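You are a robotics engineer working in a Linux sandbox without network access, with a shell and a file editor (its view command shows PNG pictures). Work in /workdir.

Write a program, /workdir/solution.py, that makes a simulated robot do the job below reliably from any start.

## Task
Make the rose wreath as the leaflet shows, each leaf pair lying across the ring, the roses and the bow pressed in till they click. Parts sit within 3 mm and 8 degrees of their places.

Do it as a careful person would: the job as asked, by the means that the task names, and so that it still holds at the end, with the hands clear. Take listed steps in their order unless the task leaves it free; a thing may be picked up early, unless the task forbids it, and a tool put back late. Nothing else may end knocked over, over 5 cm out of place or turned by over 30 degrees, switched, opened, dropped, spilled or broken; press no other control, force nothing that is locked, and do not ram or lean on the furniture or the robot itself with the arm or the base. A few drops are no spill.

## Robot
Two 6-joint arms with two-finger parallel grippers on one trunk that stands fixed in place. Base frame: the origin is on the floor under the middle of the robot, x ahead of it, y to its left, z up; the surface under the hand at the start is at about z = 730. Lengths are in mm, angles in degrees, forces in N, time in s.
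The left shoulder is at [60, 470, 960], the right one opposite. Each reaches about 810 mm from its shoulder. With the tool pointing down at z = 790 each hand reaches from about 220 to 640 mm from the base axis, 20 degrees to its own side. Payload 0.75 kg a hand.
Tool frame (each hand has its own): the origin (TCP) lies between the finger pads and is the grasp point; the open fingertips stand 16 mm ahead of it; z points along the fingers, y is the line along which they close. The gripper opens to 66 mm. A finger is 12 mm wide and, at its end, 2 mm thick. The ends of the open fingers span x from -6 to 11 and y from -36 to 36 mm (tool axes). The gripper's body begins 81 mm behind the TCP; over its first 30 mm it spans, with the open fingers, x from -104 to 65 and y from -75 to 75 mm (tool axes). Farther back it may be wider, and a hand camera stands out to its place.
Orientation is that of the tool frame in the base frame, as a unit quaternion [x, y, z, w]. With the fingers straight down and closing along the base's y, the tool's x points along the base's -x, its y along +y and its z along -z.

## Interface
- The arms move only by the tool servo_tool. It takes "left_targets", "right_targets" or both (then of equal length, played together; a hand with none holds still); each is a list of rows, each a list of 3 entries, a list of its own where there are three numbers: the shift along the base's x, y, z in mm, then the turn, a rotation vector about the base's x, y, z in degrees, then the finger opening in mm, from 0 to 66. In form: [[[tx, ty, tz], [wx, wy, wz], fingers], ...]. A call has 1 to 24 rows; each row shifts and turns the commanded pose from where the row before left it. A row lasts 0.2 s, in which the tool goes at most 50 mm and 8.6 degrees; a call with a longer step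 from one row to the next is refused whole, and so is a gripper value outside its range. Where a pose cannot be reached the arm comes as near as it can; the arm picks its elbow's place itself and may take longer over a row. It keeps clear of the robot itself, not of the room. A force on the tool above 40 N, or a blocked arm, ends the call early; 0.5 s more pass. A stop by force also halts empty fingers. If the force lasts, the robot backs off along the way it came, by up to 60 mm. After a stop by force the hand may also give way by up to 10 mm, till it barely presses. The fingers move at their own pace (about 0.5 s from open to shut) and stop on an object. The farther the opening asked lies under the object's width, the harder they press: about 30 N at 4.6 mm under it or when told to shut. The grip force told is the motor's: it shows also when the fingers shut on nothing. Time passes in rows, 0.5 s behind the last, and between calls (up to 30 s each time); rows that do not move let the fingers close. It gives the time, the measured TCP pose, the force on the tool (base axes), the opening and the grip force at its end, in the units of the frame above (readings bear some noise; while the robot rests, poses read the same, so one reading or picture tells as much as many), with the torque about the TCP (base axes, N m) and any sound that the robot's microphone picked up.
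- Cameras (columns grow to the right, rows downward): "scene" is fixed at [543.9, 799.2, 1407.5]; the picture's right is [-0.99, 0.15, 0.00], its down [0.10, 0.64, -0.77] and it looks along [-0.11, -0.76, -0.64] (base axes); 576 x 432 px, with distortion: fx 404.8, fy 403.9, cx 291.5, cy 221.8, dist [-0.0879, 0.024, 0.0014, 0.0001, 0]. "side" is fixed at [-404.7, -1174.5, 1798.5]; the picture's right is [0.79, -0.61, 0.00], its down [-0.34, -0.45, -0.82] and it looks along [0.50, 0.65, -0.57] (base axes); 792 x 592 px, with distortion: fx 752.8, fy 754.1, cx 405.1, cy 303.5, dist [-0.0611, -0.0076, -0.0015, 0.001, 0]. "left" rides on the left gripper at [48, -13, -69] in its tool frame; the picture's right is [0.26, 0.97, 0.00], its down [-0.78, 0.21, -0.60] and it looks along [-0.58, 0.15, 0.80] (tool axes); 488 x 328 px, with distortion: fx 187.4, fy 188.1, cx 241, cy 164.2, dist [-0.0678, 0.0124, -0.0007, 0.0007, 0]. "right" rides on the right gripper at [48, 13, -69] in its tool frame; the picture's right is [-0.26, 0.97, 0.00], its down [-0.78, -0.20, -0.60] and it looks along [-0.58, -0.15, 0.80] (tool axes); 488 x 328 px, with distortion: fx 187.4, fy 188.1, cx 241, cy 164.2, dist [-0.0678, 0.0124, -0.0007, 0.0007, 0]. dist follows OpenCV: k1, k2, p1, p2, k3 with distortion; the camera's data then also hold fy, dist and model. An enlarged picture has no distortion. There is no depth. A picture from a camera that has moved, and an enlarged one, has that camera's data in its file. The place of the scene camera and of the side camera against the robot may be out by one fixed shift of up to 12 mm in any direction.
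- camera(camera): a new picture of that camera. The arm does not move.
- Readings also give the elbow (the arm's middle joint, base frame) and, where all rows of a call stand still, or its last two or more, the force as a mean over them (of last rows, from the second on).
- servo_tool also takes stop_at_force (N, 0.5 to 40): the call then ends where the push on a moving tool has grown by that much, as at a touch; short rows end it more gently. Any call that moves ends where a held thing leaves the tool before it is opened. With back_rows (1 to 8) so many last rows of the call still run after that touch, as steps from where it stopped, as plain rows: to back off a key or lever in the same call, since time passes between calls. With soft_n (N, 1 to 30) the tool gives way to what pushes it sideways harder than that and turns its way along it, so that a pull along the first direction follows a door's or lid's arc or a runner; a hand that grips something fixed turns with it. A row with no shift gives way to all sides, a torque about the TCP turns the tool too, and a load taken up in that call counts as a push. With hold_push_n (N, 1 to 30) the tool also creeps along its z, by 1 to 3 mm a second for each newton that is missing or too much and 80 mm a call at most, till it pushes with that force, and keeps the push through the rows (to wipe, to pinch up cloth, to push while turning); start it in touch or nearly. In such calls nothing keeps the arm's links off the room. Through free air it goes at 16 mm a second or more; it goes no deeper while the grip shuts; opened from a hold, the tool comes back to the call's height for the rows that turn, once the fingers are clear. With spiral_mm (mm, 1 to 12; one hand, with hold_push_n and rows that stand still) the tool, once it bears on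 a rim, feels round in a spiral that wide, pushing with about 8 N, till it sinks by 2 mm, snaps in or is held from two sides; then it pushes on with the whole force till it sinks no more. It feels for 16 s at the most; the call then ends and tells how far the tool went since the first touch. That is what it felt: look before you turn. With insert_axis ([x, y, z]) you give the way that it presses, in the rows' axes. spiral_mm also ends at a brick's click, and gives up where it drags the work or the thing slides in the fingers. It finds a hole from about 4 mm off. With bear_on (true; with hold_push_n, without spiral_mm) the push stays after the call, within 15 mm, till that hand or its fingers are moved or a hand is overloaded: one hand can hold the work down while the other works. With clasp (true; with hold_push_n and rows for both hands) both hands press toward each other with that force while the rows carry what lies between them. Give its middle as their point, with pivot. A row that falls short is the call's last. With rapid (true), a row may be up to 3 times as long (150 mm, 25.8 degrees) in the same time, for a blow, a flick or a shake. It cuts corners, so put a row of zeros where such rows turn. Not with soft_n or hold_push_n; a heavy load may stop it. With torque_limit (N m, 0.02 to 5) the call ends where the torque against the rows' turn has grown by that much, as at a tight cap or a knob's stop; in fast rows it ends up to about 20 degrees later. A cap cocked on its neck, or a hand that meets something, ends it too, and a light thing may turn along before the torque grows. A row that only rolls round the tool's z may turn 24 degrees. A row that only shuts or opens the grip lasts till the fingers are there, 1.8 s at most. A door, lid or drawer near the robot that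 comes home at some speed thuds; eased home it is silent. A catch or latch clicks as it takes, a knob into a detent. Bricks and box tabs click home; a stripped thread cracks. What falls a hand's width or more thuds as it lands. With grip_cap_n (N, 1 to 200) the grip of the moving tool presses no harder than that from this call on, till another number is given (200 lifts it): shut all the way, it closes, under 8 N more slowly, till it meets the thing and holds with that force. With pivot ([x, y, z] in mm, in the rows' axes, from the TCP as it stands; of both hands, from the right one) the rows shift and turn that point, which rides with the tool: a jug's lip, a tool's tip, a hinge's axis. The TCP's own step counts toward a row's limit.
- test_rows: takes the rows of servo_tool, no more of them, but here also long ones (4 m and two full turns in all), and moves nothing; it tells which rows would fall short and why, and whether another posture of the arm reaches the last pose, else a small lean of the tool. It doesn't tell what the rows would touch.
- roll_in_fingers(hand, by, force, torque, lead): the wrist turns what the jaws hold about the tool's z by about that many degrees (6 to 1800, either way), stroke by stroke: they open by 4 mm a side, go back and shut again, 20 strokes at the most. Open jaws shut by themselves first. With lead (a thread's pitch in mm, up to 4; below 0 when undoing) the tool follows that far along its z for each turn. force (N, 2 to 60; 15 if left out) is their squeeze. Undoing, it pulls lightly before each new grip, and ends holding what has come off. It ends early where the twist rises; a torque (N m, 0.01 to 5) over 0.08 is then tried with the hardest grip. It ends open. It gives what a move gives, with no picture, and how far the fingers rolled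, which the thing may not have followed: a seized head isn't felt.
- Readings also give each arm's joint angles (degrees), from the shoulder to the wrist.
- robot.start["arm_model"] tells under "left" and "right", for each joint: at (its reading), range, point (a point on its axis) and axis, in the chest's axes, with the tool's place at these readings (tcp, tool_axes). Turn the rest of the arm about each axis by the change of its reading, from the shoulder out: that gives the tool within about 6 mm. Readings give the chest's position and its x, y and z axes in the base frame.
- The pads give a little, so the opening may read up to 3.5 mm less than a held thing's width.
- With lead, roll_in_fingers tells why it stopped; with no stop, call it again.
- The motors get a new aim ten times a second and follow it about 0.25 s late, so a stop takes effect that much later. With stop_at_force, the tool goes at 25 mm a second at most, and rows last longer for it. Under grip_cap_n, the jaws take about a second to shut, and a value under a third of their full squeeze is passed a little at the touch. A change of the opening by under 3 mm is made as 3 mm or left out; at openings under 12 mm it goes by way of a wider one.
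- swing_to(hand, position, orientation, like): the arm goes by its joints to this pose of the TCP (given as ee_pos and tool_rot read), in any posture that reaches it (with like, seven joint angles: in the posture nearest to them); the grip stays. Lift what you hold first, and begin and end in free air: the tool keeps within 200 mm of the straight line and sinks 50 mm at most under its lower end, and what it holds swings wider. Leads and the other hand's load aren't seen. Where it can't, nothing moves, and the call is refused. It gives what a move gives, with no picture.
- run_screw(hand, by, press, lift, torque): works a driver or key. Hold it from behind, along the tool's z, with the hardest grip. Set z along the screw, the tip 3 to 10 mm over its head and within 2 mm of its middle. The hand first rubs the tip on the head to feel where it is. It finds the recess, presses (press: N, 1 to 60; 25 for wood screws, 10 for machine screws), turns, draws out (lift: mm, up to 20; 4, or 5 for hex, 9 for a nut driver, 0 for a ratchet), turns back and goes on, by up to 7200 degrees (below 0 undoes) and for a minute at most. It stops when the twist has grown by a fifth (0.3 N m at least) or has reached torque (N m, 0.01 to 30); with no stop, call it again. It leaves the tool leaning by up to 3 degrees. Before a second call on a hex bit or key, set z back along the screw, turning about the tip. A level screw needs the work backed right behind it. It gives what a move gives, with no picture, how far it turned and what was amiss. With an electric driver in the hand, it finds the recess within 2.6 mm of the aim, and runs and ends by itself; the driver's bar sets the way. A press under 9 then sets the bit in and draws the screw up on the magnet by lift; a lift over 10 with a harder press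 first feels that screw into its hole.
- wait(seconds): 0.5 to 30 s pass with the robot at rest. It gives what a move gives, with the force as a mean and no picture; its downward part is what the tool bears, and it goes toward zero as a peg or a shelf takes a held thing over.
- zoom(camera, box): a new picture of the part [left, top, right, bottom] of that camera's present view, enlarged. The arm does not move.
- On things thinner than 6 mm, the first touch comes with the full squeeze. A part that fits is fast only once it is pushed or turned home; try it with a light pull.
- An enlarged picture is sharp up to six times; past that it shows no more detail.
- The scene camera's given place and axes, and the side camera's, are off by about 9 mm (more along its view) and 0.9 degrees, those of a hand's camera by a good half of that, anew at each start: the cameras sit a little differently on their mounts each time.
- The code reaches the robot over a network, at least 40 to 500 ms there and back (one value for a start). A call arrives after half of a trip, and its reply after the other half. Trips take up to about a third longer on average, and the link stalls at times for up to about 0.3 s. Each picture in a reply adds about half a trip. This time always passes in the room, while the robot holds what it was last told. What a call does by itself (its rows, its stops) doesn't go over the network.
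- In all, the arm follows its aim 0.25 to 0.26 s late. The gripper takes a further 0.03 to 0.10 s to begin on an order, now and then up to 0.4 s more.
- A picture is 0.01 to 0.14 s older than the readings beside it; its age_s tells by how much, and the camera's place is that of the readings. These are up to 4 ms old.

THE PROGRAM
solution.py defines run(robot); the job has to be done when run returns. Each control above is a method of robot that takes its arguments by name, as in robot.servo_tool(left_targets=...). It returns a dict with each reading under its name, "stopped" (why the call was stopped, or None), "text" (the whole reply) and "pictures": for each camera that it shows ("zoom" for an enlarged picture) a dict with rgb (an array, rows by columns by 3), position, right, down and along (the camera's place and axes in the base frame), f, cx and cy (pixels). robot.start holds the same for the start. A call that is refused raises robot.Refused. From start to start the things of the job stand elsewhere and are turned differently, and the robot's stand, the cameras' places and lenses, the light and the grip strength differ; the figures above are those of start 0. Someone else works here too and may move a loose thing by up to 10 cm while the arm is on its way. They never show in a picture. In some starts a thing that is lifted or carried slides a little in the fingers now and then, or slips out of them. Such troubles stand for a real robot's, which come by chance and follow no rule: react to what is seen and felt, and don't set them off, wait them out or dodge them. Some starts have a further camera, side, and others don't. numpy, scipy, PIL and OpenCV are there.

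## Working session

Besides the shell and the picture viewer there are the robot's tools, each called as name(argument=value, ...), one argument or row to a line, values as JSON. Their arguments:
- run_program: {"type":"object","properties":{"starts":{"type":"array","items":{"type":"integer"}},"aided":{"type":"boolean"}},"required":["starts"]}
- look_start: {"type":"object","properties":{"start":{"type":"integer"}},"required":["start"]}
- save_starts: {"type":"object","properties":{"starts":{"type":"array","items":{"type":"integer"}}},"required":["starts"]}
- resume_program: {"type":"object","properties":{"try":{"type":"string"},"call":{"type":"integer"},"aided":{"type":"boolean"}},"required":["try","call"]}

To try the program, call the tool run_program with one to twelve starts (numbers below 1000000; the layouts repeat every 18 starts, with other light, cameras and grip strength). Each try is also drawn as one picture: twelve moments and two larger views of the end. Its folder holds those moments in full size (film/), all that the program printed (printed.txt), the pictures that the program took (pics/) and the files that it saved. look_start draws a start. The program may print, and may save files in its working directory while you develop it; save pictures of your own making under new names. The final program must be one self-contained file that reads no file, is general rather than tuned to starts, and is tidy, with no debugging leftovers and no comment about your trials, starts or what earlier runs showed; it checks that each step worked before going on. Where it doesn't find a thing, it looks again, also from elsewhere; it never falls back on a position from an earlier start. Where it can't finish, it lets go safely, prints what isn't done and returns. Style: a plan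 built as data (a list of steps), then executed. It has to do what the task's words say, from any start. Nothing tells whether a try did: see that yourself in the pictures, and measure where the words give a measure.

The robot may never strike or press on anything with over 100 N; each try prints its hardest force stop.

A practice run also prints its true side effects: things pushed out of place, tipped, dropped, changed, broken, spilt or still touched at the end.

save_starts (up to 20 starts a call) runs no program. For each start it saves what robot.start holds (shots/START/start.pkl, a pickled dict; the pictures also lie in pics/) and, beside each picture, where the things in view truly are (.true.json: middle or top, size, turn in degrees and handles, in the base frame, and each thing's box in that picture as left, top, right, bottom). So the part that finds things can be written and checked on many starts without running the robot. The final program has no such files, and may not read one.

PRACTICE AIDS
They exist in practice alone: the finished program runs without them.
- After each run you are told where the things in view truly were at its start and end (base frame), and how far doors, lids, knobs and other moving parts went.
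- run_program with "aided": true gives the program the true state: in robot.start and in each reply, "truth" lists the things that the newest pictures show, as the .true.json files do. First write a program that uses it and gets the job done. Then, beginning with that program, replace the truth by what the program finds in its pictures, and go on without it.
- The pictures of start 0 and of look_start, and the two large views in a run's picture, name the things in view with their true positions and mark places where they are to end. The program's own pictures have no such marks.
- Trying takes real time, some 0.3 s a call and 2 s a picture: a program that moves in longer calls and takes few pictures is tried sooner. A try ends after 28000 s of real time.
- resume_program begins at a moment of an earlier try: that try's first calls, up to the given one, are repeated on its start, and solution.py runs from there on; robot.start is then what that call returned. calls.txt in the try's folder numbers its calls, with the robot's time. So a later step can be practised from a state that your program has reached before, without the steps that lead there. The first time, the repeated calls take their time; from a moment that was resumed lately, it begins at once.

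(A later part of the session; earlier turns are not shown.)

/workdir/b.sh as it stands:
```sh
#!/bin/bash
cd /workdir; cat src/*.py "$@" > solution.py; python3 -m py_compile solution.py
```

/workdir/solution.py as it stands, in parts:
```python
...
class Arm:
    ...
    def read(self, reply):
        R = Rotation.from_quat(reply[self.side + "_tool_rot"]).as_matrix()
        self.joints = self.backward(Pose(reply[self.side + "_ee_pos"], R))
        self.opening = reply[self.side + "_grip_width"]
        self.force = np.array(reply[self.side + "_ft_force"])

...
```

```bash
cd /workdir; cat src/80_handling.py src/60_finding.py
```

```text
# ---------------------------------------------------------------- taking, setting and pressing a part

PECK_LEADS = (0, 0, 0, 1.2, -1.2, 0, 0, 2, -2, 0, 1, -1, 0, 2.8, -2.8, 0, 1.5, -1.5)
PRESS_FORCES, PRESS_LEADS = (5, 10, 14, 17, 20, 23, 27), (0, 2, -1.5, 3.5, 0, 1, -3, 2.5)
LIKELY_SLIPS = np.array([[0, 0, 6, 0, 0, 0], [6, 0, 0, 0, 0, 0], [-6, 0, 0, 0, 0, 0],
                         [0, 0, 0, 0, 22, 0], [0, 0, 0, 0, -22, 0]])


def settle(arm, tool, tolerance, pace=8.0, tries=5):
    """Moves till the fingertips are within the tolerance of where this tool pose has them."""
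    for _ in range(tries):
        if arm.move(tool, pace):
            raise Setback(f"the {arm.side} hand was stopped on its way")
        miss = np.linalg.norm(arm.pose().place(FINGERTIP) - tool.place(FINGERTIP))
        if miss < tolerance:
            return
    if miss > tolerance + 2.5:
        raise Setback(f"the {arm.side} hand stays {miss:.0f} mm off its aim")


class Hold:
    """A part in the fingers: its pose in the tool's frame, and how much more the foam is squashed than they tell.

    offset leads from where the holding arm reckons the part to where the other arm's camera sees it.
    """

    def __init__(self, arm, kind, pinch, held):
        self.arm, self.kind, self.pinch, self.held = arm, kind, pinch, held
        self.squash, self.offset, self.depth_doubt = 0.0, np.zeros(3), 2.5

    @property
    def pose(self):
        return (self.arm.pose() @ self.held).shifted(self.offset)

    @property
    def filled(self):
        return self.arm.opening > self.pinch.least

    def tool_for(self, pose):
        return pose.shifted(-self.offset) @ self.held.inverse()

    def shape(self, held, squash):
        """The part's points in the tool's frame, flattened as the fingers squeeze it."""
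        points, middle = held.place(self.kind.mesh.vertices), held.place(self.kind.middle)
        thickness = min((self.arm.opening + 1.5) / self.pinch.width, 1) - squash
        points[:, 1] = middle[1] + (points[:, 1] - middle[1]) * thickness
        return points

    def fit(self, own, side, guess, slack):
        """The share of the outline found in the views, and the held pose, squash and offset that fit them."""
        tool, middle = self.arm.pose(), self.kind.middle

        def offset(x):
            return self.offset if side is None else self.offset + side.camera.R @ x[7:]

        def place(x, view):
            points = self.shape(guess.nudged(x, middle), self.squash + x[6] / 20)
            return self.arm.mount.local(points) if view is own else view.camera.local(tool.place(points) + offset(x))

        spread = np.r_[slack * np.array([2, 1, 2, 3, 6, 3]), 2, [] if side is None else [2.5, 2.5, self.depth_doubt]]
        x, found = fit_outline([own] if side is None else [own, side], self.kind.mesh, self.kind.colours + (STEM,),
                               place, spread, (24, 16, 10, 6, 4, 3))
        return found, guess.nudged(x, middle), self.squash + x[6] / 20, offset(x)

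    def shows_in(self, own):
        """Whether the fingers leave enough of the part for the hand's own camera to judge by."""
        points = self.arm.mount.local(self.shape(self.held, self.squash))
        return sum(len(at) for _, at, _, _ in outline(own, points, self.kind.mesh, self.kind.colours)) > 25

    def sight(self, side=None, guesses=()):
        """Measures the part afresh in the hand's own camera, and in a view from the side if there is one."""
        own = self.arm.look_at((self.arm.pose() @ self.held).place(self.kind.middle), 100)
        if side is not None:
            side.hide_fingers(self.arm.pose().shifted(self.offset), self.arm.opening)
        elif self.filled and not self.shows_in(own):
            return
        fits = [self.fit(own, side, guess, 1.0) for guess in (self.held, *guesses)]
        if max(fit[0] for fit in fits) < 0.6:
            fits += [self.fit(own, side, self.held.nudged(slip, self.kind.middle), 2.0) for slip in LIKELY_SLIPS]
        found, held, squash, offset = max(fits, key=lambda fit: fit[0])
        if found < 0.35 or not self.filled:
            raise Setback(f"the {self.kind.name} is not in the fingers as it should be")
        self.held, self.squash, self.offset = held, squash, offset
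        if side is not None:
            self.depth_doubt = 0.2

    def bring(self, goal, height, pace=4.0, touching=False):
        """Moves the stem's tip to this height over the goal; the hand only turns if the part is clearly askew."""
        goal, here = goal.shifted(height * UP), self.pose
        if touching or np.linalg.norm(turn_of(goal.R @ here.R.T)) < 2:
            goal = Pose(goal.p, here.R)
        stopped = self.arm.move(self.tool_for(goal), pace, touching=touching)
        if stopped:
            raise Setback(f"the {self.kind.name} could not be brought to its place: {stopped}")

    def twist(self, degrees, sink=0.0):
        """Turns the part round the upright through its stem's tip, and lowers it."""
        here = self.pose
        self.arm.move(self.tool_for(Pose(here.p - sink * UP, about_z(degrees) @ here.R)), 2.5, touching=True)

    def release(self):
        """Opens the fingers by degrees, so that the part can settle between them, and draws the hand back."""
        openings = self.pinch.width + np.array([1.5, 1.5, 1.5, 5, 5, RELEASE_PLAY])
        self.arm.relax()
        self.arm.grip = float(openings[-1])
        self.arm.run_rows([[[0, 0, 0], [0, 0, 0], float(opening)] for opening in openings])
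        self.arm.move(self.arm.pose().backed(32), pace=6)


def approach(route, kind, pose):
    """Brings the open fingers round the part at this pose, with a last look on the way. Gives its pose as seen then."""
    arm, tool = route.arm, route.grasp.open
    arm.grip = route.grasp.pinch.opening
    arm.travel((pose @ tool).backed(55))
    settle(arm, (pose @ tool).backed(24), 3.0)
    pose, found = refine_pose(kind, pose, [arm.look_at(pose.place(kind.middle), 115)], 3, 1.5, 3)
    if found < 0.3:
        raise Setback(f"the {kind.name} is no longer where it was seen")
    settle(arm, (pose @ tool).backed(7), 2.0, pace=5)
    settle(arm, pose @ tool, 1.5, pace=4)
    return pose


def grip(route, kind, pose):
    """Closes the fingers on the part at this pose."""
    arm, pinch = route.arm, route.grasp.pinch
    pose = approach(route, kind, pose)
    arm.set_grip(0, rows=8, grip_cap_n=pinch.force)
    hold = Hold(arm, kind, pinch, arm.pose().inverse() @ pose)
    if not hold.filled:
        hold.release()
        raise Setback(f"the {kind.name} got away from the closing fingers")
    return hold


def push_round(route, kind, pose, degrees):
    """Turns a part in its hole by closing the fingers on a blade or loop, without a squeeze. Gives its likely pose."""
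    arm, goal = route.arm, heading(pose.R[:, 0]) + degrees
    pose = approach(route, kind, pose)
    pose, _ = refine_pose(kind, pose, [arm.look_at(pose.place(kind.middle), 115)], (2, 2, 1), 1, 3)
    pose = Pose(pose.p, about_z(goal - heading(pose.R[:, 0])) @ pose.R)
    met = between_fingers(kind, pose.inverse() @ arm.pose())
    if len(met):
        arm.set_grip(np.clip(np.ptp(met[:, 1]) - 0.5, 13, arm.grip), rows=3)
        arm.set_grip(route.grasp.pinch.opening)
    arm.move(arm.pose().backed(32), pace=6)
    return pose


def twist_round(route, kind, pose, degrees):
    """Turns a part in its hole with the hand that grips it. Gives the pose that it should then have."""
    hold = grip(route, kind, pose)
    try:
        hold.sight()
        hold.twist(wrap(heading(pose.R[:, 0]) + degrees - heading(hold.pose.R[:, 0])))
        return Pose(pose.p, about_z(heading(hold.pose.R[:, 0])))
    finally:
        hold.release()


def feed_stem(hold, observer, goal):
    """Feeds the stem into the hole in light pecks, each aimed by the observer's camera.

    goal is the part's pose with its tip in the hole's mouth; gives it as the observer has seen it.
    The camera tells distance least well, so a peck that lands on the ring corrects it, and later pecks vary it.
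    """
    hold.bring(goal, 11, pace=8)
    trend = np.zeros(3)
    for peck, lead in enumerate(PECK_LEADS):
        side = observer.look_at(goal.p + 12 * UP, 85)
        eyelet = find_eyelet(side, goal.p, 5 if peck else 12)
        if eyelet is not None:
            goal = Pose(side.on_level(eyelet, RING_TOP), goal.R)
        elif peck == 0:
            raise Setback("the hole is not where it was")
        aim = goal.shifted(lead * circle(1, heading(goal.p - side.camera.p))[0])
        hold.sight(side)
        if np.linalg.norm((hold.pose.p - aim.p)[:2]) > 2 or np.linalg.norm(turn_of(aim.R @ hold.pose.R.T)) > 3:
            hold.bring(aim, 6)
        sunk = -np.inf
        for depth in (4.5, 7.5, 10.5, 13):
            hold.bring(aim.shifted(-trend), -depth, pace=2.5, touching=True)
            side = observer.look_at(goal.p + 12 * UP, 85)
            hold.sight(side)
            before, sunk = sunk, RING_TOP - hold.pose.p[2]
            if sunk > 3.8:
                return goal
            aside = np.linalg.norm((hold.pose.p - aim.p)[:2])
            if sunk < before + 0.4 or sunk < 0.4 and (aside > 1.3 or hold.arm.force[2] > 3.5):
                break
        trend = np.clip(trend + 0.4 * (hold.pose.p - aim.p) * [1, 1, 0], -1.5, 1.5)
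        correction = side.on_level(side.project(hold.pose.p), RING_TOP + 0.3) - hold.pose.p
        hold.offset = hold.offset + 0.6 * correction / max(np.linalg.norm(correction) / 2, 1)
        hold.bring(goal, 7)
    raise Setback(f"the stem of the {hold.kind.name} does not find the hole")


def plumb(hold, observer, pose):
    """Holds the part upright just over the pose, by the observer's camera."""
    hold.bring(pose, 10, pace=8)
    for height in (5, 4):
        hold.sight(observer.look_at(pose.p + 16 * UP, 90))
        hold.bring(pose, height)


def press(arm, relief, kind, pose, lead):
    """Presses straight down on a part's top with the fingertips, harder and harder till it clicks. Tells if it did.

    lead moves the fingertips so many mm away from the arm's base.
    """
    tool, edge = pressing_pose(arm, relief, pose.place(kind.crown))
    arm.grip = kind.pinches[0].opening
    if angle_between(arm.pose().axis, tool.axis) > 25 or np.linalg.norm(arm.pose().p - tool.p) > 60:
        arm.travel(tool.backed(30))
    settle(arm, tool.backed(22), 3.0)
    pose, found = refine_pose(kind, pose, [arm.look_at(pose.place(kind.middle), 115)], (3, 3, 1.5), 1.5, 4)
    if found < 0.4:
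        raise Setback(f"the {kind.name} is no longer where it was set")
    top, heard = pose.place(kind.crown) + lead * circle(1, arm.azimuth(pose.p))[0], arm.link.clicks
    tool, against = tool.shifted(top - tool.place(edge)), np.zeros(3)
    arm.grip = 8.0
    settle(arm, tool.shifted(7 * UP), 1.5, pace=4)
    arm.move(tool, pace=3, touching=True)
    for force in PRESS_FORCES if kind.clicks else (3,):
        drift = arm.pose().place(edge) - top
        against = np.clip(against - drift * [0.8, 0.8, 0], -8, 8)
        if drift[2] < -8 or arm.bear(tool.shifted(against + drift * UP), edge, -force * UP) or arm.link.clicks > heard:
            break
    arm.bear(tool, edge, 0 * UP)
    arm.move(tool.shifted(6 * UP), pace=4, touching=True)
    arm.grip = kind.pinches[0].opening
    arm.move(tool.shifted(12 * UP).backed(18), pace=8)
    return arm.link.clicks > heard


# ---------------------------------------------------------------- finding the loose parts

SIGHT_LEVEL, MOSAIC_STEP = 757.0, 2.0
VIEW_PAIRS = (((30, 25), (-30, 5)), ((-55, 20), (45, 0)), ((75, 15), (0, -12)), ((-80, 10), (10, 35)))
USUAL_AREA = {LEAF: 1200, PINK_ROSE: 1600, RED_ROSE: 1600, BOW: 2400}


@dataclass(eq=False)
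class Sighting:
    """A patch of a part's colour on the table: its points, at the height of the part's top."""

    kind: Kind
    footprint: np.ndarray

    @property
    def point(self):
        return np.r_[self.footprint.mean(0)[:2], SIGHT_LEVEL]

    def aim(self, number):
        """Where to look for the part: at the middle first, then toward one edge or another."""
        edge = self.footprint[np.argmax(self.footprint @ circle(1, 137 * number)[0])]
        return self.point + 0.5 * (number > 0) * (edge - self.point) * [1, 1, 0]

    @property
    def share(self):
        return len(self.footprint) * MOSAIC_STEP ** 2 / USUAL_AREA[self.kind]


def colour_mosaics(views, world, off_ring):
    """For each kind, how much these points look like it, each in the view that sees it most steeply."""
    mosaics, steepest = np.zeros((len(KINDS),) + off_ring.shape, np.float32), np.full(off_ring.shape, 0.45)
    for view in views:
        values = np.array([view.sample(view.score(kind.colours[0]), world)[0] for kind in KINDS])
        buds, seen = view.sample(view.score(BUD), world)
        values[KINDS.index(LEAF)] = np.maximum(values[KINDS.index(LEAF)], off_ring * buds)
        steepness = seen * (view.camera.p[2] - SIGHT_LEVEL) / np.linalg.norm(world - view.camera.p, axis=-1)
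        mosaics, steepest = np.where(steepness > steepest, values, mosaics), np.maximum(steepest, steepness)
    return mosaics


def spot_parts(views, ring, seated):
    """The patches that may be loose parts."""
    x, y = np.meshgrid(np.arange(-240, 260, MOSAIC_STEP), np.arange(-570, 570, MOSAIC_STEP), indexing="ij")
    world = ring.place(np.stack([x, y, 0 * x + SIGHT_LEVEL - ring.p[2]], -1))
    onto_leaflet = (x - LEAFLET_FOOT) * (np.abs(y) <= LEAFLET_HALF_WIDTH + 15)
    mosaics = colour_mosaics(views, world, np.abs(np.hypot(x, y) - HOLE_CIRCLE) > 34)
    prevailing = np.argmax([cv2.GaussianBlur(mosaic, (0, 0), 4) * (0.7 if kind is PINK_ROSE else 1)
                            for kind, mosaic in zip(KINDS, mosaics)], axis=0)
    loop = ring.place(grid(np.arange(122, 146, 3), np.arange(-12, 13, 3), [0]))
    sightings = []
    for index, kind in enumerate(KINDS):
        alike, leaning_on = (ROSES, 22) if kind in ROSES else ((kind,), 1)
        searched = (onto_leaflet < leaning_on) & (world[..., 0] > PLATFORM_FRONT + 20)
        free = np.ones(x.shape, np.uint8)
        known = [pose.place(kind.mesh.vertices) for other, pose in seated if other in alike] + [loop] * (kind in ROSES)
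        for points in known:
            free[tuple(np.round((ring.local(points)[:, :2] - [x[0, 0], y[0, 0]]) / MOSAIC_STEP).astype(int).T)] = 0
        mask = cv2.erode(free, np.ones((13, 13))) * ((mosaics[index] > 0.5) & (prevailing == index) & searched)
        mask = cv2.morphologyEx(mask, cv2.MORPH_OPEN, np.ones((2, 2)))
        joined = cv2.dilate(mask, cv2.getStructuringElement(cv2.MORPH_ELLIPSE, (11, 11)))
        count, numbers = cv2.connectedComponents(joined)
        rise = PARTS_TOP - 6 * (kind is LEAF) - SIGHT_LEVEL
        sightings += [Sighting(kind, world[(numbers == number) & (mask > 0)] + rise * UP) for number in range(1, count)]
    return [sighting for sighting in sightings if 0.12 < sighting.share < 5]


def odd_rests(kind):
    """Tilts and bearings spread over all the ways in which a part can lie on or between other things."""
    return [(tilt, bearing) for tilt in range(15, 180, 25)
            for bearing in np.arange(0, kind.symmetry, 28 / np.sin(np.radians(tilt)))]


def postures(kind, rests):
    """Each of the rests with its rotations."""
    for tilt, bearing in rests:
        for yaw in range(0, kind.symmetry if tilt % 180 == 0 else 360, 20):
            yield (tilt, bearing), about_z(yaw) @ leaning(tilt, bearing)


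def silhouettes(view, kind, pose):
    """For each of the part's colours, the pixels that it covers."""
    numbers, _ = draw(view, view.camera.local(pose.place(kind.mesh.vertices)), kind.mesh.faces)
    return np.array([np.r_[False, kind.mesh.labels == label][numbers] for label in kind.colours], np.float32)


def covered(view, mesh, pose):
    numbers, _ = draw(view, view.camera.local(pose.place(mesh.vertices)), mesh.faces)
    return cv2.dilate((numbers > 0).astype(np.uint8), np.ones((9, 9))) > 0


def evidence(view, kind, ring, seated):
    """For each of the kind's colours and each pixel: from 1 (that colour) to -1 (another one).

    It is 0 behind the fingers, and where the ring or a seated part accounts for the colour.
    """
    known = np.any([view.hidden] + [covered(view, other.mesh, pose) for other, pose in seated], axis=0)
    signs = [np.minimum(2 * view.score(label) - 1, ~(known | (label == BUD) & covered(view, RING_MESH, ring)))
             for label in kind.colours]
    return np.array(signs, np.float32) * ~view.hidden


def has_own_colour(kind, pose, views):
    """Whether the part's colour prevails over those of the other kinds inside its outline."""
    amounts = np.zeros(len(KINDS))
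    for view in views:
        inside = silhouettes(view, kind, pose).any(0) & ~view.hidden
        amounts += [np.max([view.score(label) for label in other.colours], axis=0)[inside].sum() for other in KINDS]
    return KINDS[np.argmax(amounts)] is kind


def rough_poses(kind, rests, point, views, signs):
    """The poses near the point in which the part best covers its colours: the few best, then one for each rest."""
    def coarse(image, border):
        return np.pad(cv2.resize(image, None, fx=0.25, fy=0.25, interpolation=cv2.INTER_AREA), border)

    search, rim = 34, 3
    middles = point * [1, 1, 0] + grid(np.arange(-42, 43, 2), np.arange(-42, 43, 2), np.arange(738, 790, 3))
    shifts = [np.round((view.project(middles) - view.project(point)) / 4).astype(int).clip(-search, search)
              for view in views]
    images = [[coarse(image, search + rim) for image in sign] for sign in signs]
    guesses = []
    for rest, R in postures(kind, rests):
        total = 0
        for view, layers, (across, down) in zip(views, images, (shift.T + search for shift in shifts)):
            for image, shape in zip(layers, silhouettes(view, kind, Pose(point - R @ kind.middle, R))):
                shape = coarse(shape, rim)
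                template = 1.5 * shape - 0.5 * cv2.dilate(shape, np.ones((5, 5)))
                total = total + cv2.matchTemplate(image, template, cv2.TM_CCORR)[down, across]
        guesses.append((total.max(), rest, Pose(middles[np.argmax(total)] - R @ kind.middle, R)))
    guesses.sort(key=lambda guess: -guess[0])
    return [pose for rank, (_, rest, pose) in enumerate(guesses)
            if rank < 6 or all(rest != other for _, other, _ in guesses[:rank])]


def recognise(kind, point, views, ring, seated):
    """The pose of the loose part that the views show near the point, and the share of its outline found."""
    signs = [evidence(view, kind, ring, seated) for view in views]
    fits = []
    for rests in (kind.rests, odd_rests(kind)):
        for guess in rough_poses(kind, rests, point, views, signs)[:20]:
            pose, found = refine_pose(kind, guess, views, 5, 6, 12, (14, 10, 6, 4, 3))
            if all(np.linalg.norm(pose.place(kind.middle) - at.place(other.middle)) > 10 for other, at in seated):
                cover = sum((silhouettes(view, kind, pose) * sign).sum() for view, sign in zip(views, signs))
                fits.append((pose, found, cover))
        if any(found > 0.7 for _, found, _ in fits):
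            break
    fullest = max([1] + [cover for _, _, cover in fits])
    return max(fits, key=lambda fit: fit[1] + 0.5 * ramp(fit[2], 0, fullest), default=(None, 0.0))[:2]


def survey_views(arm, ring, aside):
    """Pictures of the arm's side of the table; aside moves the viewpoints for a second look."""
    views, relief = [], bench_relief(ring)
    for ahead in (110, -20, -150):
        point = ring.place([ahead, (320 + aside) * arm.sign, 0])
        point[0] = max(point[0] + aside / 4, PLATFORM_FRONT + 65)
        try:
            arm.travel(vantage(arm, relief, point, 320, -arm.azimuth(point), 0))
            views.append(arm.look())
        except Setback as trouble:
            print(f"  a view is left out: {trouble}")
    return views


def two_views(arm, relief, point, number):
    """Pictures of the point from two sides; each number gives other ones."""
    views = []
    arm.grip = WIDE_OPEN
    for swing, tilt in VIEW_PAIRS[number % len(VIEW_PAIRS)]:
        arm.travel(vantage(arm, relief, point, 165, swing, tilt))
        views.append(arm.look_at(point, 130))
    return views
```

```bash
cd /workdir; ./b.sh; wc -l solution.py; awk 'length>120' solution.py | wc -l; grep -n -i "truth\|open(\|pickle\|debug\|TODO\|imwrite\|trial\|start [0-9]" solution.py; python3 - <<'E'
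import ast,re
src=open('solution.py').read()
t=ast.parse(src)
names=[]
for n in ast.walk(t):
    if isinstance(n,(ast.FunctionDef,ast.ClassDef)): names.append(n.name)
for n in t.body:
    if isinstance(n,ast.Assign):
        for tg in n.targets:
            for m in ast.walk(tg):
                if isinstance(m,ast.Name): names.append(m.id)
for nm in sorted(set(names)):
    if len(re.findall(r'\b'+nm+r'\b',src))<2: print('unused',nm)
E
python3 -m pyflakes solution.py 2>&1 | head; cp solution.py tmp/final_candidate2.py; rm -rf tmp/src_ctx12; cp -r src tmp/src_ctx12
```

```text
2127 solution.py
0
unused __matmul__
python3.13: No module named pyflakes
```

```bash
cd /workdir; cat src/30_arm.py src/40_ring.py
```

```text
# ---------------------------------------------------------------- the arms and their cameras

UPPER_ARM, FOREARM, HAND = 305.94, 300.0, 199.8
JOINT_RANGE = np.array([[-150, 150], [-60, 79], [14, 150], [-165, 165], [13, 121], [-168, 168]])
LEAST_BEND = 4.0  # of the wrist's command; through the straight position the arm would change its posture
JOINT_PLAY, PLAY_BY_REACH = np.array([0.55, 0.45, 0.7, 0.2, 0.15, 0.45]), np.array([0, 0.002, 0, 0, 0, 0])
JOINT_SLACK = np.array([0.05, 0.07, 0.12, 0.1, 0.1, 0.3])
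JOINT_SCATTER = np.array([0.05, 0.08, 0.2, 0.08, 0.2, 0.1])
JOINT_STIFFNESS = np.array([0.75, 4.6, 3.9, 0.3, 0.65, 0.18])  # N m for each degree
MOUNTS = {"left": Pose([47.8, -12.7, -69.3], turn([-31.13, -24.0, 72.39])),
          "right": Pose([47.8, 12.7, -69.3], turn([-25.68, -33.37, 100.79]))}
PICTURE = (488, 328)
WIDE_OPEN, TRAVEL_HEIGHT = 66.0, 845.0
# Along a finger: z, then the section's extent in x and its extent outward from the gap.
FINGER_SECTIONS = np.array([[16, -2.4, 7.3, 0, 1.8], [-19, -15.7, 14, 3.7, 17.7], [-31, -20, 16, 5, 23],
                            [-40, -23, 22, 5.7, 24], [-58, -26, 27, 7.5, 26]])


class Setback(Exception):
    """A move or a check did not work out; the step may be tried afresh."""


class Link:
    """The robot's controls, with a count of the clicks that its microphone has picked up."""

    def __init__(self, robot):
        self.robot, self.start, self.clicks = robot, robot.start, 0

    def call(self, control, **arguments):
        reply = getattr(self.robot, control)(**arguments)
        self.clicks += any(line.startswith("heard") and "snap" in line for line in reply["text"].splitlines())
        return reply


def finger_section(z):
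    return [np.interp(-z, -FINGER_SECTIONS[:, 0], FINGER_SECTIONS[:, i]) for i in range(1, 5)]


def finger_mesh(opening):
    patches = []
    for side in (1, -1):
        for heights, label in ((np.linspace(16, -19, 12), FINGER), (np.linspace(-19, -58, 10), KNUCKLE)):
            x0, x1, inner, outer = finger_section(heights)
            patch = np.stack([np.c_[x, side * (opening / 2 + y), heights]
                             for x, y in ((x0, inner), (x1, inner), (x1, outer), (x0, outer))], 1)
            patches.append((np.concatenate([np.tile(patch[0].mean(0), (1, 4, 1)), patch]), True, label))
    return Mesh(*patches)


class View:
    """An undistorted picture of a hand camera, with the joint readings at which it was taken."""

    def __init__(self, arm, picture):
        self.arm, self.joints, self.opening = arm, arm.joints, arm.opening
        self.rgb, self.f, self.centre = picture["rgb"], picture["f"], np.array([picture["cx"], picture["cy"]])
        self.scores, self.finger_mask = {}, None
        self.camera = arm.pose(self.joints) @ arm.mount

    def pixels(self, points):
        return points[..., :2] / np.maximum(points[..., 2:], 1) * self.f + self.centre

    def project(self, world):
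        return self.pixels(self.camera.local(world))

    def rays(self, pixels):
        flat = (np.asarray(pixels, float) - self.centre) / self.f
        return np.concatenate([flat, np.ones(flat.shape[:-1] + (1,))], -1) @ self.camera.R.T

    def on_level(self, pixels, z):
        rays = self.rays(pixels)
        return self.camera.p + rays * (z - self.camera.p[2]) / np.minimum(rays[..., 2:], -1e-3)

    def finger_pixels(self, tool, opening):
        fingers = finger_mesh(opening)
        numbers, _ = draw(self, self.camera.local(tool.place(fingers.vertices)), fingers.faces)
        return cv2.dilate((numbers > 0).astype(np.uint8), np.ones((9, 9))) > 0

    @property
    def hidden(self):
        if self.finger_mask is None:
            self.finger_mask = self.finger_pixels(self.camera @ self.arm.mount.inverse(), self.opening)
        return self.finger_mask

    def hide_fingers(self, tool, opening):
        """Leaves out what the other hand's fingers cover."""
        self.finger_mask = self.hidden | self.finger_pixels(tool, opening)

    @property
    def balanced(self):
        """The picture white-balanced; a channel that is clipped is not dimmed."""
        if "rgb" not in self.scores:
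            smooth = cv2.GaussianBlur(self.rgb.astype(np.float32), (0, 0), 0.8)
            clipped = ramp(smooth, 238, 254)
            self.scores["rgb"] = smooth * np.maximum(self.arm.colour_gain, 1.06 * clipped)
        return self.scores["rgb"]

    def score(self, label):
        if label not in self.scores:
            self.scores[label] = colour_score(self.balanced, label).astype(np.float32)
        return self.scores[label]

    def sample(self, image, world):
        """The image's values at world points (a grid or a list), and whether each is in sight."""
        local = self.camera.local(world)
        at = np.atleast_2d(self.pixels(local)).astype(np.float32)
        at = at[None] if at.ndim == 2 else at
        seen = cv2.remap((~self.hidden).astype(np.uint8), at, None, cv2.INTER_NEAREST).reshape(local.shape[:-1])
        values = cv2.remap(image, at, None, cv2.INTER_LINEAR).reshape(local.shape[:-1] + image.shape[2:])
        return values, (seen > 0) & (local[..., 2] > 10)


class Errors:
    """What is amiss with an arm's readings: joint offsets, the place of its base and that of its tool."""

    SPREAD = np.array([1.5, 1, 1, 3, 3, 4] + [12, 12, 6, 0.25, 0.25] + [1, 1, 1.5, 0.4, 0.4])

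    def __init__(self, shoulder, shares=np.zeros(16)):
        self.shares, values = shares, shares * self.SPREAD
        lean = turn([*values[9:11], 0])
        self.joints = values[:6]
        self.base = Pose(shoulder - lean @ shoulder + values[6:9], lean)
        self.tool = Pose(values[11:14], turn([*values[14:], 0]))


class Arm:
    """One arm: its calibrated kinematics, its moves and its camera.

    Joint values are those of the motors: waist, shoulder, elbow, forearm roll, wrist bend, tool roll.
    Poses are true ones, in the frame in which the ring was found.
    """

    def __init__(self, link, side):
        self.link, self.side = link, side
        self.sign = 1 if side == "left" else -1
        self.shoulder = np.add(link.start["chest position"], link.start["arm_model"][side]["point"][1])
        self.mount, self.colour_gain = MOUNTS[side], np.ones(3, np.float32)
        self.errors = Errors(self.shoulder)
        self.read(link.start)
        self.command, self.grip = self.joints.copy(), WIDE_OPEN
        self.way, self.sag, self.sag_doubt, self.hangs_free = np.zeros(6), np.zeros(6), np.ones(6), False

    def forward(self, q):
        upper = about_z(q[0]) @ about_y(q[1])
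        lower = upper @ about_y(q[2])
        R = lower @ about_z(q[3]) @ about_y(q[4]) @ about_z(q[5])
        return Pose(self.shoulder + UPPER_ARM * upper[:, 2] + FOREARM * lower[:, 2] + HAND * R[:, 2], R)

    def backward(self, pose):
        wrist = pose.p - HAND * pose.axis - self.shoulder
        cosine = (wrist @ wrist - UPPER_ARM ** 2 - FOREARM ** 2) / (2 * UPPER_ARM * FOREARM)
        elbow = np.arccos(np.clip(cosine, -1, 1))
        shoulder = (np.arctan2(np.hypot(*wrist[:2]), wrist[2])
                    - np.arctan2(FOREARM * np.sin(elbow), UPPER_ARM + FOREARM * np.cos(elbow)))
        waist, shoulder, elbow = heading(wrist), np.degrees(shoulder), np.degrees(elbow)
        M = (about_z(waist) @ about_y(shoulder + elbow)).T @ pose.R
        return np.array([waist, shoulder, elbow, heading(M[:2, 2]), np.degrees(np.arccos(np.clip(M[2, 2], -1, 1))),
                         heading([-M[2, 0], M[2, 1]])])

    def pose(self, joints=None, errors=None):
        errors = errors or self.errors
        return errors.base @ self.forward((self.joints if joints is None else joints) + errors.joints) @ errors.tool

    def solve(self, pose):
        return self.backward(self.errors.base.inverse() @ pose @ self.errors.tool.inverse()) - self.errors.joints

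    def margin(self, pose):
        """Degrees that the nearest joint has to spare at this pose; below zero it is out of reach."""
        q = self.solve(pose)
        return min((q - JOINT_RANGE[:, 0]).min(), (JOINT_RANGE[:, 1] - q).min())

    def within_reach(self, pose):
        """The pose, or what the joints' ranges leave of it."""
        return self.pose(np.clip(self.solve(pose), *JOINT_RANGE.T))

    def read(self, reply):
        R = Rotation.from_quat(reply[self.side + "_tool_rot"]).as_matrix()
        self.joints = self.backward(Pose(reply[self.side + "_ee_pos"], R))
        self.opening = reply[self.side + "_grip_width"]
        self.force = np.array(reply[self.side + "_ft_force"])

    def look(self, box=(0, 0) + PICTURE):
        picture = self.link.call("zoom", camera=self.side, box=list(box))["pictures"]["zoom"]
        R = Rotation.from_matrix(np.array([picture[k] for k in ("right", "down", "along")]).T).as_matrix()
        self.joints = self.backward(Pose(picture["position"], R) @ MOUNTS[self.side].inverse())
        return View(self, picture)

    def look_at(self, point, size):
        """An enlarged picture that spans size mm round the point."""
        local = (self.pose() @ self.mount).local(point)
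        f, picture = self.link.start["pictures"][self.side]["f"], np.array(PICTURE)
        depth = max(local[2], 20)
        half = np.clip(size * f / depth * np.linalg.norm(local) / depth, 56, picture[1]) * picture / picture[1] / 2
        middle = np.clip(picture / 2 + local[:2] / depth * f, half, picture - half)
        return self.look([int(round(v)) for v in (*(middle - half), *(middle + half))])

    def viewpoint(self, point, distance, azimuth, tilt, gaze=15):
        """Tool pose from which the camera sees the point ahead of the fingers, gaze degrees off the tool's axis."""
        R = tool_axes(azimuth, tilt)
        sight = np.array([-np.sin(np.radians(gaze)), 0.1 * self.sign, np.cos(np.radians(gaze))])
        return Pose(point - R @ (self.mount.p + distance * sight), R)

    def azimuth(self, point):
        return heading(point - self.shoulder)

    def run_rows(self, rows, **options):
        reply = self.link.call("servo_tool", **{self.side + "_targets": rows}, **options)
        self.read(reply)
        if reply["stopped"]:
            self.command, self.way, self.hangs_free = self.joints.copy(), np.zeros(6), False
        return reply

    def follow(self, path, **options):
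        """Steps the command through a list of joint values. Gives the reason if the robot stopped early."""
        rows, before, path = [], self.forward(self.command), np.array(path)
        path[:, 4] = np.maximum(path[:, 4], LEAST_BEND)
        for q in path:
            after = self.forward(q)
            shift, spin = after.p - before.p, turn_of(after.R @ before.R.T)
            count = int(max(np.linalg.norm(shift) / 48, np.linalg.norm(spin) / 8.4)) + 1
            rows += [[list(shift / count), list(spin / count), self.grip]] * count
            before = after
        self.command = path[-1]
        for first in range(0, len(rows), 24):
            stopped = self.run_rows(rows[first:first + 24], **options)["stopped"]
            if stopped:
                return stopped
        return None

    def lead(self):
        """How far the command has to be ahead of the joints, for their sag and their play."""
        reach = np.linalg.norm((self.forward(self.joints).p - self.shoulder)[:2])
        return self.sag + (JOINT_PLAY + PLAY_BY_REACH * reach) * self.way / 2

    def move(self, pose, pace=40.0, floor=None, touching=False):
        """Moves by the joints at pace mm a row; with floor, the TCP stays above it. Gives the reason for a stop."""
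        start, here = self.joints, self.pose()
        change = self.solve(pose) - start
        if self.margin(pose) < -3 or touching and np.abs(change).max() > 90:
            return "out of reach"
        if self.hangs_free:
            gain = self.sag_doubt / (self.sag_doubt + JOINT_SCATTER ** 2)
            self.sag = np.clip(self.sag + gain * np.clip(self.command - self.joints - self.lead(), -8, 8), -12, 12)
            self.sag_doubt = (1 - gain) * self.sag_doubt
        self.way = np.where(np.abs(change) > JOINT_SLACK, np.sign(change), self.way)
        self.sag_doubt = self.sag_doubt + 0.07 ** 2 + (0.02 * np.abs(change).max()) ** 2
        self.hangs_free = not touching
        length = max(np.linalg.norm(pose.p - here.p), 5.5 * np.linalg.norm(turn_of(pose.R @ here.R.T)),
                     4.5 * np.abs(change).max())
        count = int(length / pace) + 1
        shares = np.r_[np.arange(1, count) / count, 1 - 0.4 / count, 1 - 0.12 / count, 1]
        path = [start + share * change for share in shares]
        if floor is not None:
            for i, q in enumerate(path[:-1]):
                passing = self.pose(q)
                raised = passing.shifted(UP * max(min(floor, here.p[2], pose.p[2]) - passing.p[2], 0))
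                if self.margin(raised) > -8:
                    path[i] = self.solve(raised)
        return self.follow([q + self.lead() for q in path])

    def bear(self, pose, point, force):
        """Pushes with a point of the tool, which is held up at this pose, by setting the soft joints beyond it."""
        q = self.solve(pose)
        levers = np.array([self.pose(q + step).place(point) - self.pose(q).place(point) for step in np.eye(6) / 100])
        goal = q + self.lead() + np.degrees(levers / 10) @ force / JOINT_STIFFNESS
        self.hangs_free = False
        return self.follow([self.command + share * (goal - self.command) for share in (0.25, 0.5, 0.75, 1, 1)])

    def relax(self):
        """Takes the command back to where the arm is, so that it neither pushes nor creeps on."""
        self.way, self.hangs_free = np.zeros(6), False
        self.follow([self.joints + self.sag])

    def travel(self, pose, pace=40.0):
        """Goes to the pose over the top of everything on the table."""
        here = self.pose()
        if here.p[2] < TRAVEL_HEIGHT - 20 and np.linalg.norm((here.p - pose.p)[:2]) > 15:
            self.move(self.within_reach(here.shifted((TRAVEL_HEIGHT - here.p[2]) * UP)), pace=20)
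        over = pose.shifted(max(TRAVEL_HEIGHT - pose.p[2], 0) * UP)
        stopped = self.move(self.within_reach(over) if self.margin(pose) > -3 else over, pace, floor=TRAVEL_HEIGHT)
        if pose.p[2] < TRAVEL_HEIGHT and not stopped:
            stopped = self.move(pose, pace=15)
        if stopped or np.linalg.norm(self.pose().p - pose.p) > 80:
            raise Setback(f"the {self.side} arm did not get there: {stopped or 'it fell short'}")

    def set_grip(self, opening, rows=1, **options):
        self.grip = float(opening)
        self.run_rows([[[0, 0, 0], [0, 0, 0], self.grip]] * rows, **options)
# ---------------------------------------------------------------- the ring as the frame of the job

def level_grid(half, step):
    """The points of a level square round the origin, in rows and columns."""
    ticks = np.arange(-half, half + step / 2, step)
    return grid(ticks, ticks, [0]).reshape(len(ticks), len(ticks), 3)


def match_band(view, label, centre, radii, rim, search, step):
    """Where near the centre a level band of this material shows best, and its contrast with the rim round it."""
    half = step * np.ceil((radii[1] + rim) / step)
    values, seen = view.sample(view.score(label), centre + level_grid(half + search, step))
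    radius = np.linalg.norm(level_grid(half, step), axis=-1)
    band = ramp(radius - radii[0], -step / 2, step / 2) * ramp(radii[1] - radius, -step / 2, step / 2)
    around = (1 - band) * (radius < radii[1] + rim) * (radius > (radii[0] - rim if label == FOAM else radii[1] - 1))
    means = []
    for mask in (band.astype(np.float32), around.astype(np.float32)):
        area = cv2.matchTemplate(seen.astype(np.float32), mask, cv2.TM_CCORR)
        least = mask.sum() * (0.35 if label == FOAM else 0.9)
        total = cv2.matchTemplate(values * seen, mask, cv2.TM_CCORR)
        means.append(np.where(area > least, total / (area + 1e-3), np.nan))
    contrast = np.nan_to_num(means[0] - means[1])
    i, j = np.unravel_index(np.argmax(contrast), contrast.shape)
    if min(i, j) == 0 or max(i, j) == len(contrast) - 1:
        return centre, 0.0
    near = contrast[i - 1:i + 2, j - 1:j + 2]
    fine = [(line[0] - line[2]) / 2 / min(line[0] - 2 * line[1] + line[2], -1e-6) for line in (near[:, 1], near[1])]
    return centre + [*((np.array([i, j]) + fine - (len(contrast) - 1) / 2) * step), 0], float(contrast[i, j])


def find_eyelet(view, hole, search):
    """The pixel of the brass eyelet near this point, or None."""
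    if not view.sample(view.score(BRASS), hole[None])[1][0]:
        return None
    place, contrast = match_band(view, BRASS, hole, (3.8, EYELET_RADIUS), 2.5, search, 0.4)
    green, seen = view.sample(view.score(FOAM), place + 9.5 * circle(12))
    return view.project(place) if contrast > 0.35 and seen.any() and green[seen].mean() > 0.6 else None


def balance_colours(view, centre):
    """Sets the camera's white balance from the board inside the ring."""
    colours, seen = view.sample(view.rgb.astype(np.float32), centre + level_grid(40, 4))
    if seen.sum() > 40:
        gain = BOARD_COLOUR / np.median(colours[seen], axis=0)
        view.arm.colour_gain = (gain / gain[1]).astype(np.float32)
        view.scores.clear()


def loop_heading(views_and_centres):
    """Direction from the ring's middle to its red hanging loop."""
    angles = np.arange(360)
    redness = np.zeros(360)
    for view, centre in views_and_centres:
        points = centre - 6 * UP + np.arange(120, 146, 2.0)[:, None, None] * circle(360)
        values, seen = view.sample(view.score(RED), points)
        redness += np.minimum((values * seen).sum(0), 3)
    window = np.abs(wrap(angles[:, None] - angles)) <= 8
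    best = np.argmax((window @ redness + 2) * (1.5 + np.cos(np.radians(angles))))
    weights = window[best] * (redness + 1e-6)
    return float(wrap(best + weights @ wrap(angles - best) / weights.sum()))


def sight_eyelets(view, holes, search):
    """Pairs of a hole and the pixel where its eyelet shows."""
    found = [(hole, find_eyelet(view, hole, search)) for hole in holes]
    return [(hole, pixel) for hole, pixel in found if pixel is not None]


def register_ring(view, ring):
    """Eyelets in a picture whose camera pose is still rough."""
    centre, contrast = match_band(view, FOAM, ring.p, RING_RADII, 14, 75, 3)
    if contrast < 0.4:
        return []
    spins = np.arange(-12.5, 13, 1.0)
    brass = []
    for spin in spins:
        around = centre + HOLE_CIRCLE * circle(HOLE_COUNT, heading(ring.R[:, 0]) + spin)
        values, seen = view.sample(view.score(BRASS), around[:, None] + 4.5 * circle(8))
        brass.append((values * seen).sum())
    around = centre + HOLE_CIRCLE * circle(HOLE_COUNT, heading(ring.R[:, 0]) + spins[np.argmax(brass)])
    found = [(hole, find_eyelet(view, guess, 10)) for hole, guess in zip(ring.place(HOLES), around)]
    return [(hole, pixel) for hole, pixel in found if pixel is not None]


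def calibrate_joints(arm, ring, ring_doubt, sightings):
    """Fits the arm's errors, and the ring's turn if that is in doubt by some degrees, to (view, eyelets) sightings.

    Gives the ring's pose and the median miss in mm.
    """
    def turned(x):
        return ring @ Pose(R=about_z(x[-1] * ring_doubt))

    def misses(x):
        parts, errors, shift = [], Errors(arm.shoulder, x[:-1]), turned(x) @ ring.inverse()
        for view, eyelets in sightings:
            holes, pixels = map(np.array, zip(*eyelets))
            local = (arm.pose(view.joints, errors) @ arm.mount).local(shift.place(holes))
            parts.append(((view.pixels(local) - pixels) * local[:, 2:] / view.f).ravel())
        return np.concatenate(parts)

    x = np.r_[arm.errors.shares, 0]
    for scale in (None, 2.0, 0.7):
        weight = 1 / 2 if scale is None else 2 / np.sqrt(1 + (misses(x) / scale) ** 2)
        x = least_squares(lambda y: np.r_[misses(y) * weight, y], x, max_nfev=8).x
    arm.errors = Errors(arm.shoulder, x[:-1])
    return turned(x), float(np.median(np.abs(misses(x))))


def calibrate_mount(arm, views):
    """Fits the camera's place on the gripper to the fingers' outline, in like pictures with changing backgrounds."""
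    view, fingers = views[0], finger_mesh(views[0].opening)
    view.scores = {"rgb": np.max([v.balanced for v in views], axis=0)}
    mount = MOUNTS[arm.side]
    best = (-1, mount)
    for shift in (0 * UP, *(9 * mount.R.T), *(-9 * mount.R.T)):
        start = mount.shifted(shift)
        x, found = fit_outline([view], fingers, [FINGER], lambda x, _: start.nudged(x).local(fingers.vertices),
                               [8, 8, 8, 0.4, 0.4, 0.4], (45, 35, 25, 16, 10, 6, 4, 3, 3))
        best = max(best, (found, start.nudged(x)), key=lambda pair: pair[0])
    arm.mount = best[1]
    return best[0]
```

```bash
cd /workdir; cat src/45_bench.py src/50_setup.py
```

```text
# ---------------------------------------------------------------- room for the hands

# In the ring's frame: x from, x to, y from, y to, top.
FIXTURES = ((-167, 157, -402, 402, BOARD_TOP), (-136, 82, -240, -210, RING_TOP), (-136, 20, -355, -325, RING_TOP),
            (-121, 81, 260, 290, RING_TOP), (-121, 81, 340, 370, RING_TOP), (-121, -89, 184, 216, RING_TOP))
LEAFLET_FOOT, LEAFLET_HALF_WIDTH, LEAFLET_RISE = 165.0, 230.0, 1.73
PARTS_TOP = 779.0
PLATFORM_FRONT, PLATFORM_TOP = 195.0, 838.0


class Relief:
    """Heights over a level grid, to tell how far a hand stays above things."""

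    def __init__(self, frame, half, step, floor):
        self.frame, self.half, self.step = frame, np.array(half), step
        self.x, self.y = np.meshgrid(*(np.arange(-h, h + step / 2, step) for h in half), indexing="ij")
        self.heights = np.full(self.x.shape, floor, np.float32)

    def cells(self, points):
        at = np.round((self.frame.local(points)[..., :2] + self.half) / self.step).astype(int)
        return tuple(np.moveaxis(np.clip(at, 0, np.array(self.heights.shape) - 1), -1, 0))

    def add(self, points):
        np.maximum.at(self.heights, self.cells(points), points[:, 2])

    def widen(self, margin):
        size = 2 * round(margin / self.step) + 1
        self.heights = cv2.dilate(self.heights, cv2.getStructuringElement(cv2.MORPH_ELLIPSE, (size, size)))
        return self

    def gaps(self, points):
        return points[..., 2] - self.heights[self.cells(points)]

    def gap(self, points):
        return float(self.gaps(points).min())


def bench_relief(ring, things=()):
    """The table, the board with its holders, the ring, the leaflet, the robot's platform and other things."""
    relief = Relief(ring, (400, 700), 2.0, TABLE_TOP)
    x, y, heights = relief.x, relief.y, relief.heights
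    for x0, x1, y0, y1, top in FIXTURES:
        heights[(x0 <= x) & (x <= x1) & (y0 <= y) & (y <= y1)] = top
    heights[np.abs(np.hypot(x, y) - HOLE_CIRCLE) <= RING_RADII[1] - HOLE_CIRCLE] = RING_TOP
    leaflet = (x > LEAFLET_FOOT) & (np.abs(y) < LEAFLET_HALF_WIDTH)
    heights[leaflet] = np.minimum(TABLE_TOP + LEAFLET_RISE * (x[leaflet] - LEAFLET_FOOT + 5), 1005)
    heights[ring.place(np.stack([x, y, 0 * x], -1))[..., 0] < PLATFORM_FRONT] = PLATFORM_TOP
    for points in things:
        relief.add(points)
    return relief.widen(4)


@lru_cache(maxsize=None)
def hand_points(opening=WIDE_OPEN, closing=0):
    """Points of the fingers' sweep between two openings, the gripper's body, the camera and the wrist."""
    points = []
    for z in (16, 13, 10, 6, 1, -5, -12, -19, -38, -58):
        x0, x1, inner, outer = finger_section(z)
        across = np.linspace(closing / 2 + inner, opening / 2 + outer, 6)
        points.append(grid(np.linspace(x0, x1, 4), np.r_[-across, across], [z]))
    body = grid(np.linspace(-104, 65, 14), np.linspace(-75, 75, 13), [-81])
    rims = grid([-104, 65], np.linspace(-75, 75, 13), [-96, -111])
    camera = grid([30, 48, 64], np.linspace(-32, 32, 6), [-60])
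    wrist = [55 * circle(12) + z * UP for z in (-150, -210)]
    return np.vstack([*points, body, rims, camera, *wrist])


def in_sight(relief, camera, point):
    """Whether nothing stands between the camera and the neighbourhood of the point."""
    length = np.linalg.norm(camera - point)
    return relief.gap(point + np.arange(70, length, 4)[:, None] * (camera - point) / length) > 4


def vantage(arm, relief, point, distance, swing, tilt):
    """A pose in reach and clear of things from which the camera sees the point, as near as may be to the one asked."""
    options = sorted(grid((0, -12, 10, -24, 20, 30, 40), (0, 40, 90, 160), (1, 0.5, 0)),
                     key=lambda option: abs(option[0]) / 10 + option[1] / 30 + 3 * (1 - option[2]))
    for more_tilt, farther, share in options:
        pose = arm.viewpoint(point, distance + farther, arm.azimuth(point) + share * swing, tilt + more_tilt)
        if (arm.margin(pose) > 5 and pose.p[2] > PARTS_TOP + 40 and relief.gap(pose.place(hand_points())) > 20
                and in_sight(relief, (pose @ arm.mount).p, point)):
            return pose
    raise Setback(f"the {arm.side} hand has no place from which to look at {np.round(point)}")


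RING_AREA = np.array([470.0, 0.0, RING_TOP])
CALIBRATION_VIEWS = ((230, 0, 15), (210, -55, 25), (215, 60, 5), (200, 25, 42), (260, -25, -8), (190, 85, 28),
                     (200, -85, 10), (300, 0, 35))
FINGER_BOX = (104, 30, 384, 218)


def park(arm):
    rest = Pose([260, 400 * arm.sign, 980], tool_axes(-20 * arm.sign, 0))
    if np.linalg.norm(arm.pose().p - rest.p) > 60:
        arm.travel(rest)


def glimpse_ring(arm, area):
    """A picture of the ring and its middle, or None."""
    for ahead, aside in ((0, 0), (70, 0), (-70, 0), (0, 110), (0, -110)):
        point = area + [ahead, aside, 0]
        poses = (arm.viewpoint(point, 380, 0.5 * arm.azimuth(point), tilt) for tilt in (15, 22, 30, 38))
        pose = next((pose for pose in poses if arm.margin(pose) > 4), None)
        if pose is None:
            continue
        arm.travel(pose)
        view = arm.look()
        centre, contrast = match_band(view, FOAM, area, RING_RADII, 14, 240, 4)
        if contrast > 0.4:
            balance_colours(view, centre)
            return arm.look_at(centre, 340), centre
    return None


def locate_ring(arms):
    """The ring's rough pose. A turn too small for the uncalibrated cameras to tell is left to the calibration."""
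    glimpses = []
    for arm in arms:
        glimpses.append(glimpse_ring(arm, RING_AREA))
        park(arm)
    if None in glimpses:
        raise Setback("the ring is not to be seen")
    yaw = loop_heading(glimpses)
    return Pose(np.mean([centre for _, centre in glimpses], axis=0), about_z(yaw if abs(yaw) > 10 else 0))


def calibrate(arm, ring, ring_doubt):
    """Fits the camera's mount to the fingers, and the arm's errors to the ring's eyelets seen from many sides.

    Gives the ring's pose, whose turn may have been out by ring_doubt degrees.
    """
    views, finger_views = [], []
    for distance, swing, tilt in CALIBRATION_VIEWS:
        for nearer in (0, 40, 80, 120):
            azimuth = arm.azimuth(ring.p)
            pose = arm.viewpoint(ring.p - nearer * circle(1, azimuth)[0], distance, azimuth + swing, tilt)
            pose = pose.shifted(max(865 - pose.p[2], 0) * UP)
            if arm.margin(pose) > 4 and ring.local(pose.p)[0] < 60:
                arm.move(pose, floor=880)
                finger_views.append(arm.look(FINGER_BOX))
                views.append(arm.look_at(ring.p, 250))
                break
    park(arm)
    finger_views.append(arm.look(FINGER_BOX))
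    if calibrate_mount(arm, finger_views) < 0.3:
        raise Setback(f"the {arm.side} camera does not make out its fingers")
    for search in (None, 5):
        sightings, miss = [], np.inf
        for view in views:
            view.camera, view.finger_mask = arm.pose(view.joints) @ arm.mount, None
            eyelets = register_ring(view, ring) if search is None else sight_eyelets(view, ring.place(HOLES), search)
            if len(eyelets) >= 3:
                sightings.append((view, eyelets))
        if len(sightings) >= 3:
            ring, miss = calibrate_joints(arm, ring, ring_doubt, sightings)
        if miss > 1.5:
            raise Setback(f"the {arm.side} camera does not make out the ring's eyelets")
    return ring


def fit_ring(ring, holes, seen):
    """The ring's pose in which these of its own points come to lie where they are seen, and the worst miss."""
    model, found = (np.array(points)[:, :2] @ [1, 1j] for points in (holes, seen))
    spin = np.exp(1j * np.angle(np.vdot(model - model.mean(), found - found.mean())))
    middle = found.mean() - spin * model.mean()
    return (Pose([middle.real, middle.imag, ring.p[2]], about_z(np.angle(spin, deg=True))),
            np.abs(middle + spin * model - found).max())


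def track_ring(arm, ring):
    """The ring's pose by a fresh look at its free eyelets, in case it has been moved."""
    glimpse = glimpse_ring(arm, ring.p)
    if glimpse is None:
        return ring
    view, rough = glimpse[0], Pose(glimpse[1], ring.R)
    eyelets = register_ring(view, rough)
    if len(eyelets) < 3:
        return ring
    holes, pixels = map(np.array, zip(*eyelets))
    holes, seen = rough.local(holes), view.on_level(pixels, RING_TOP)
    moved, miss = fit_ring(ring, holes, seen)
    return moved if miss < 3 and np.linalg.norm(ring.place(holes) - seen, axis=1).mean() > 4 else ring
```

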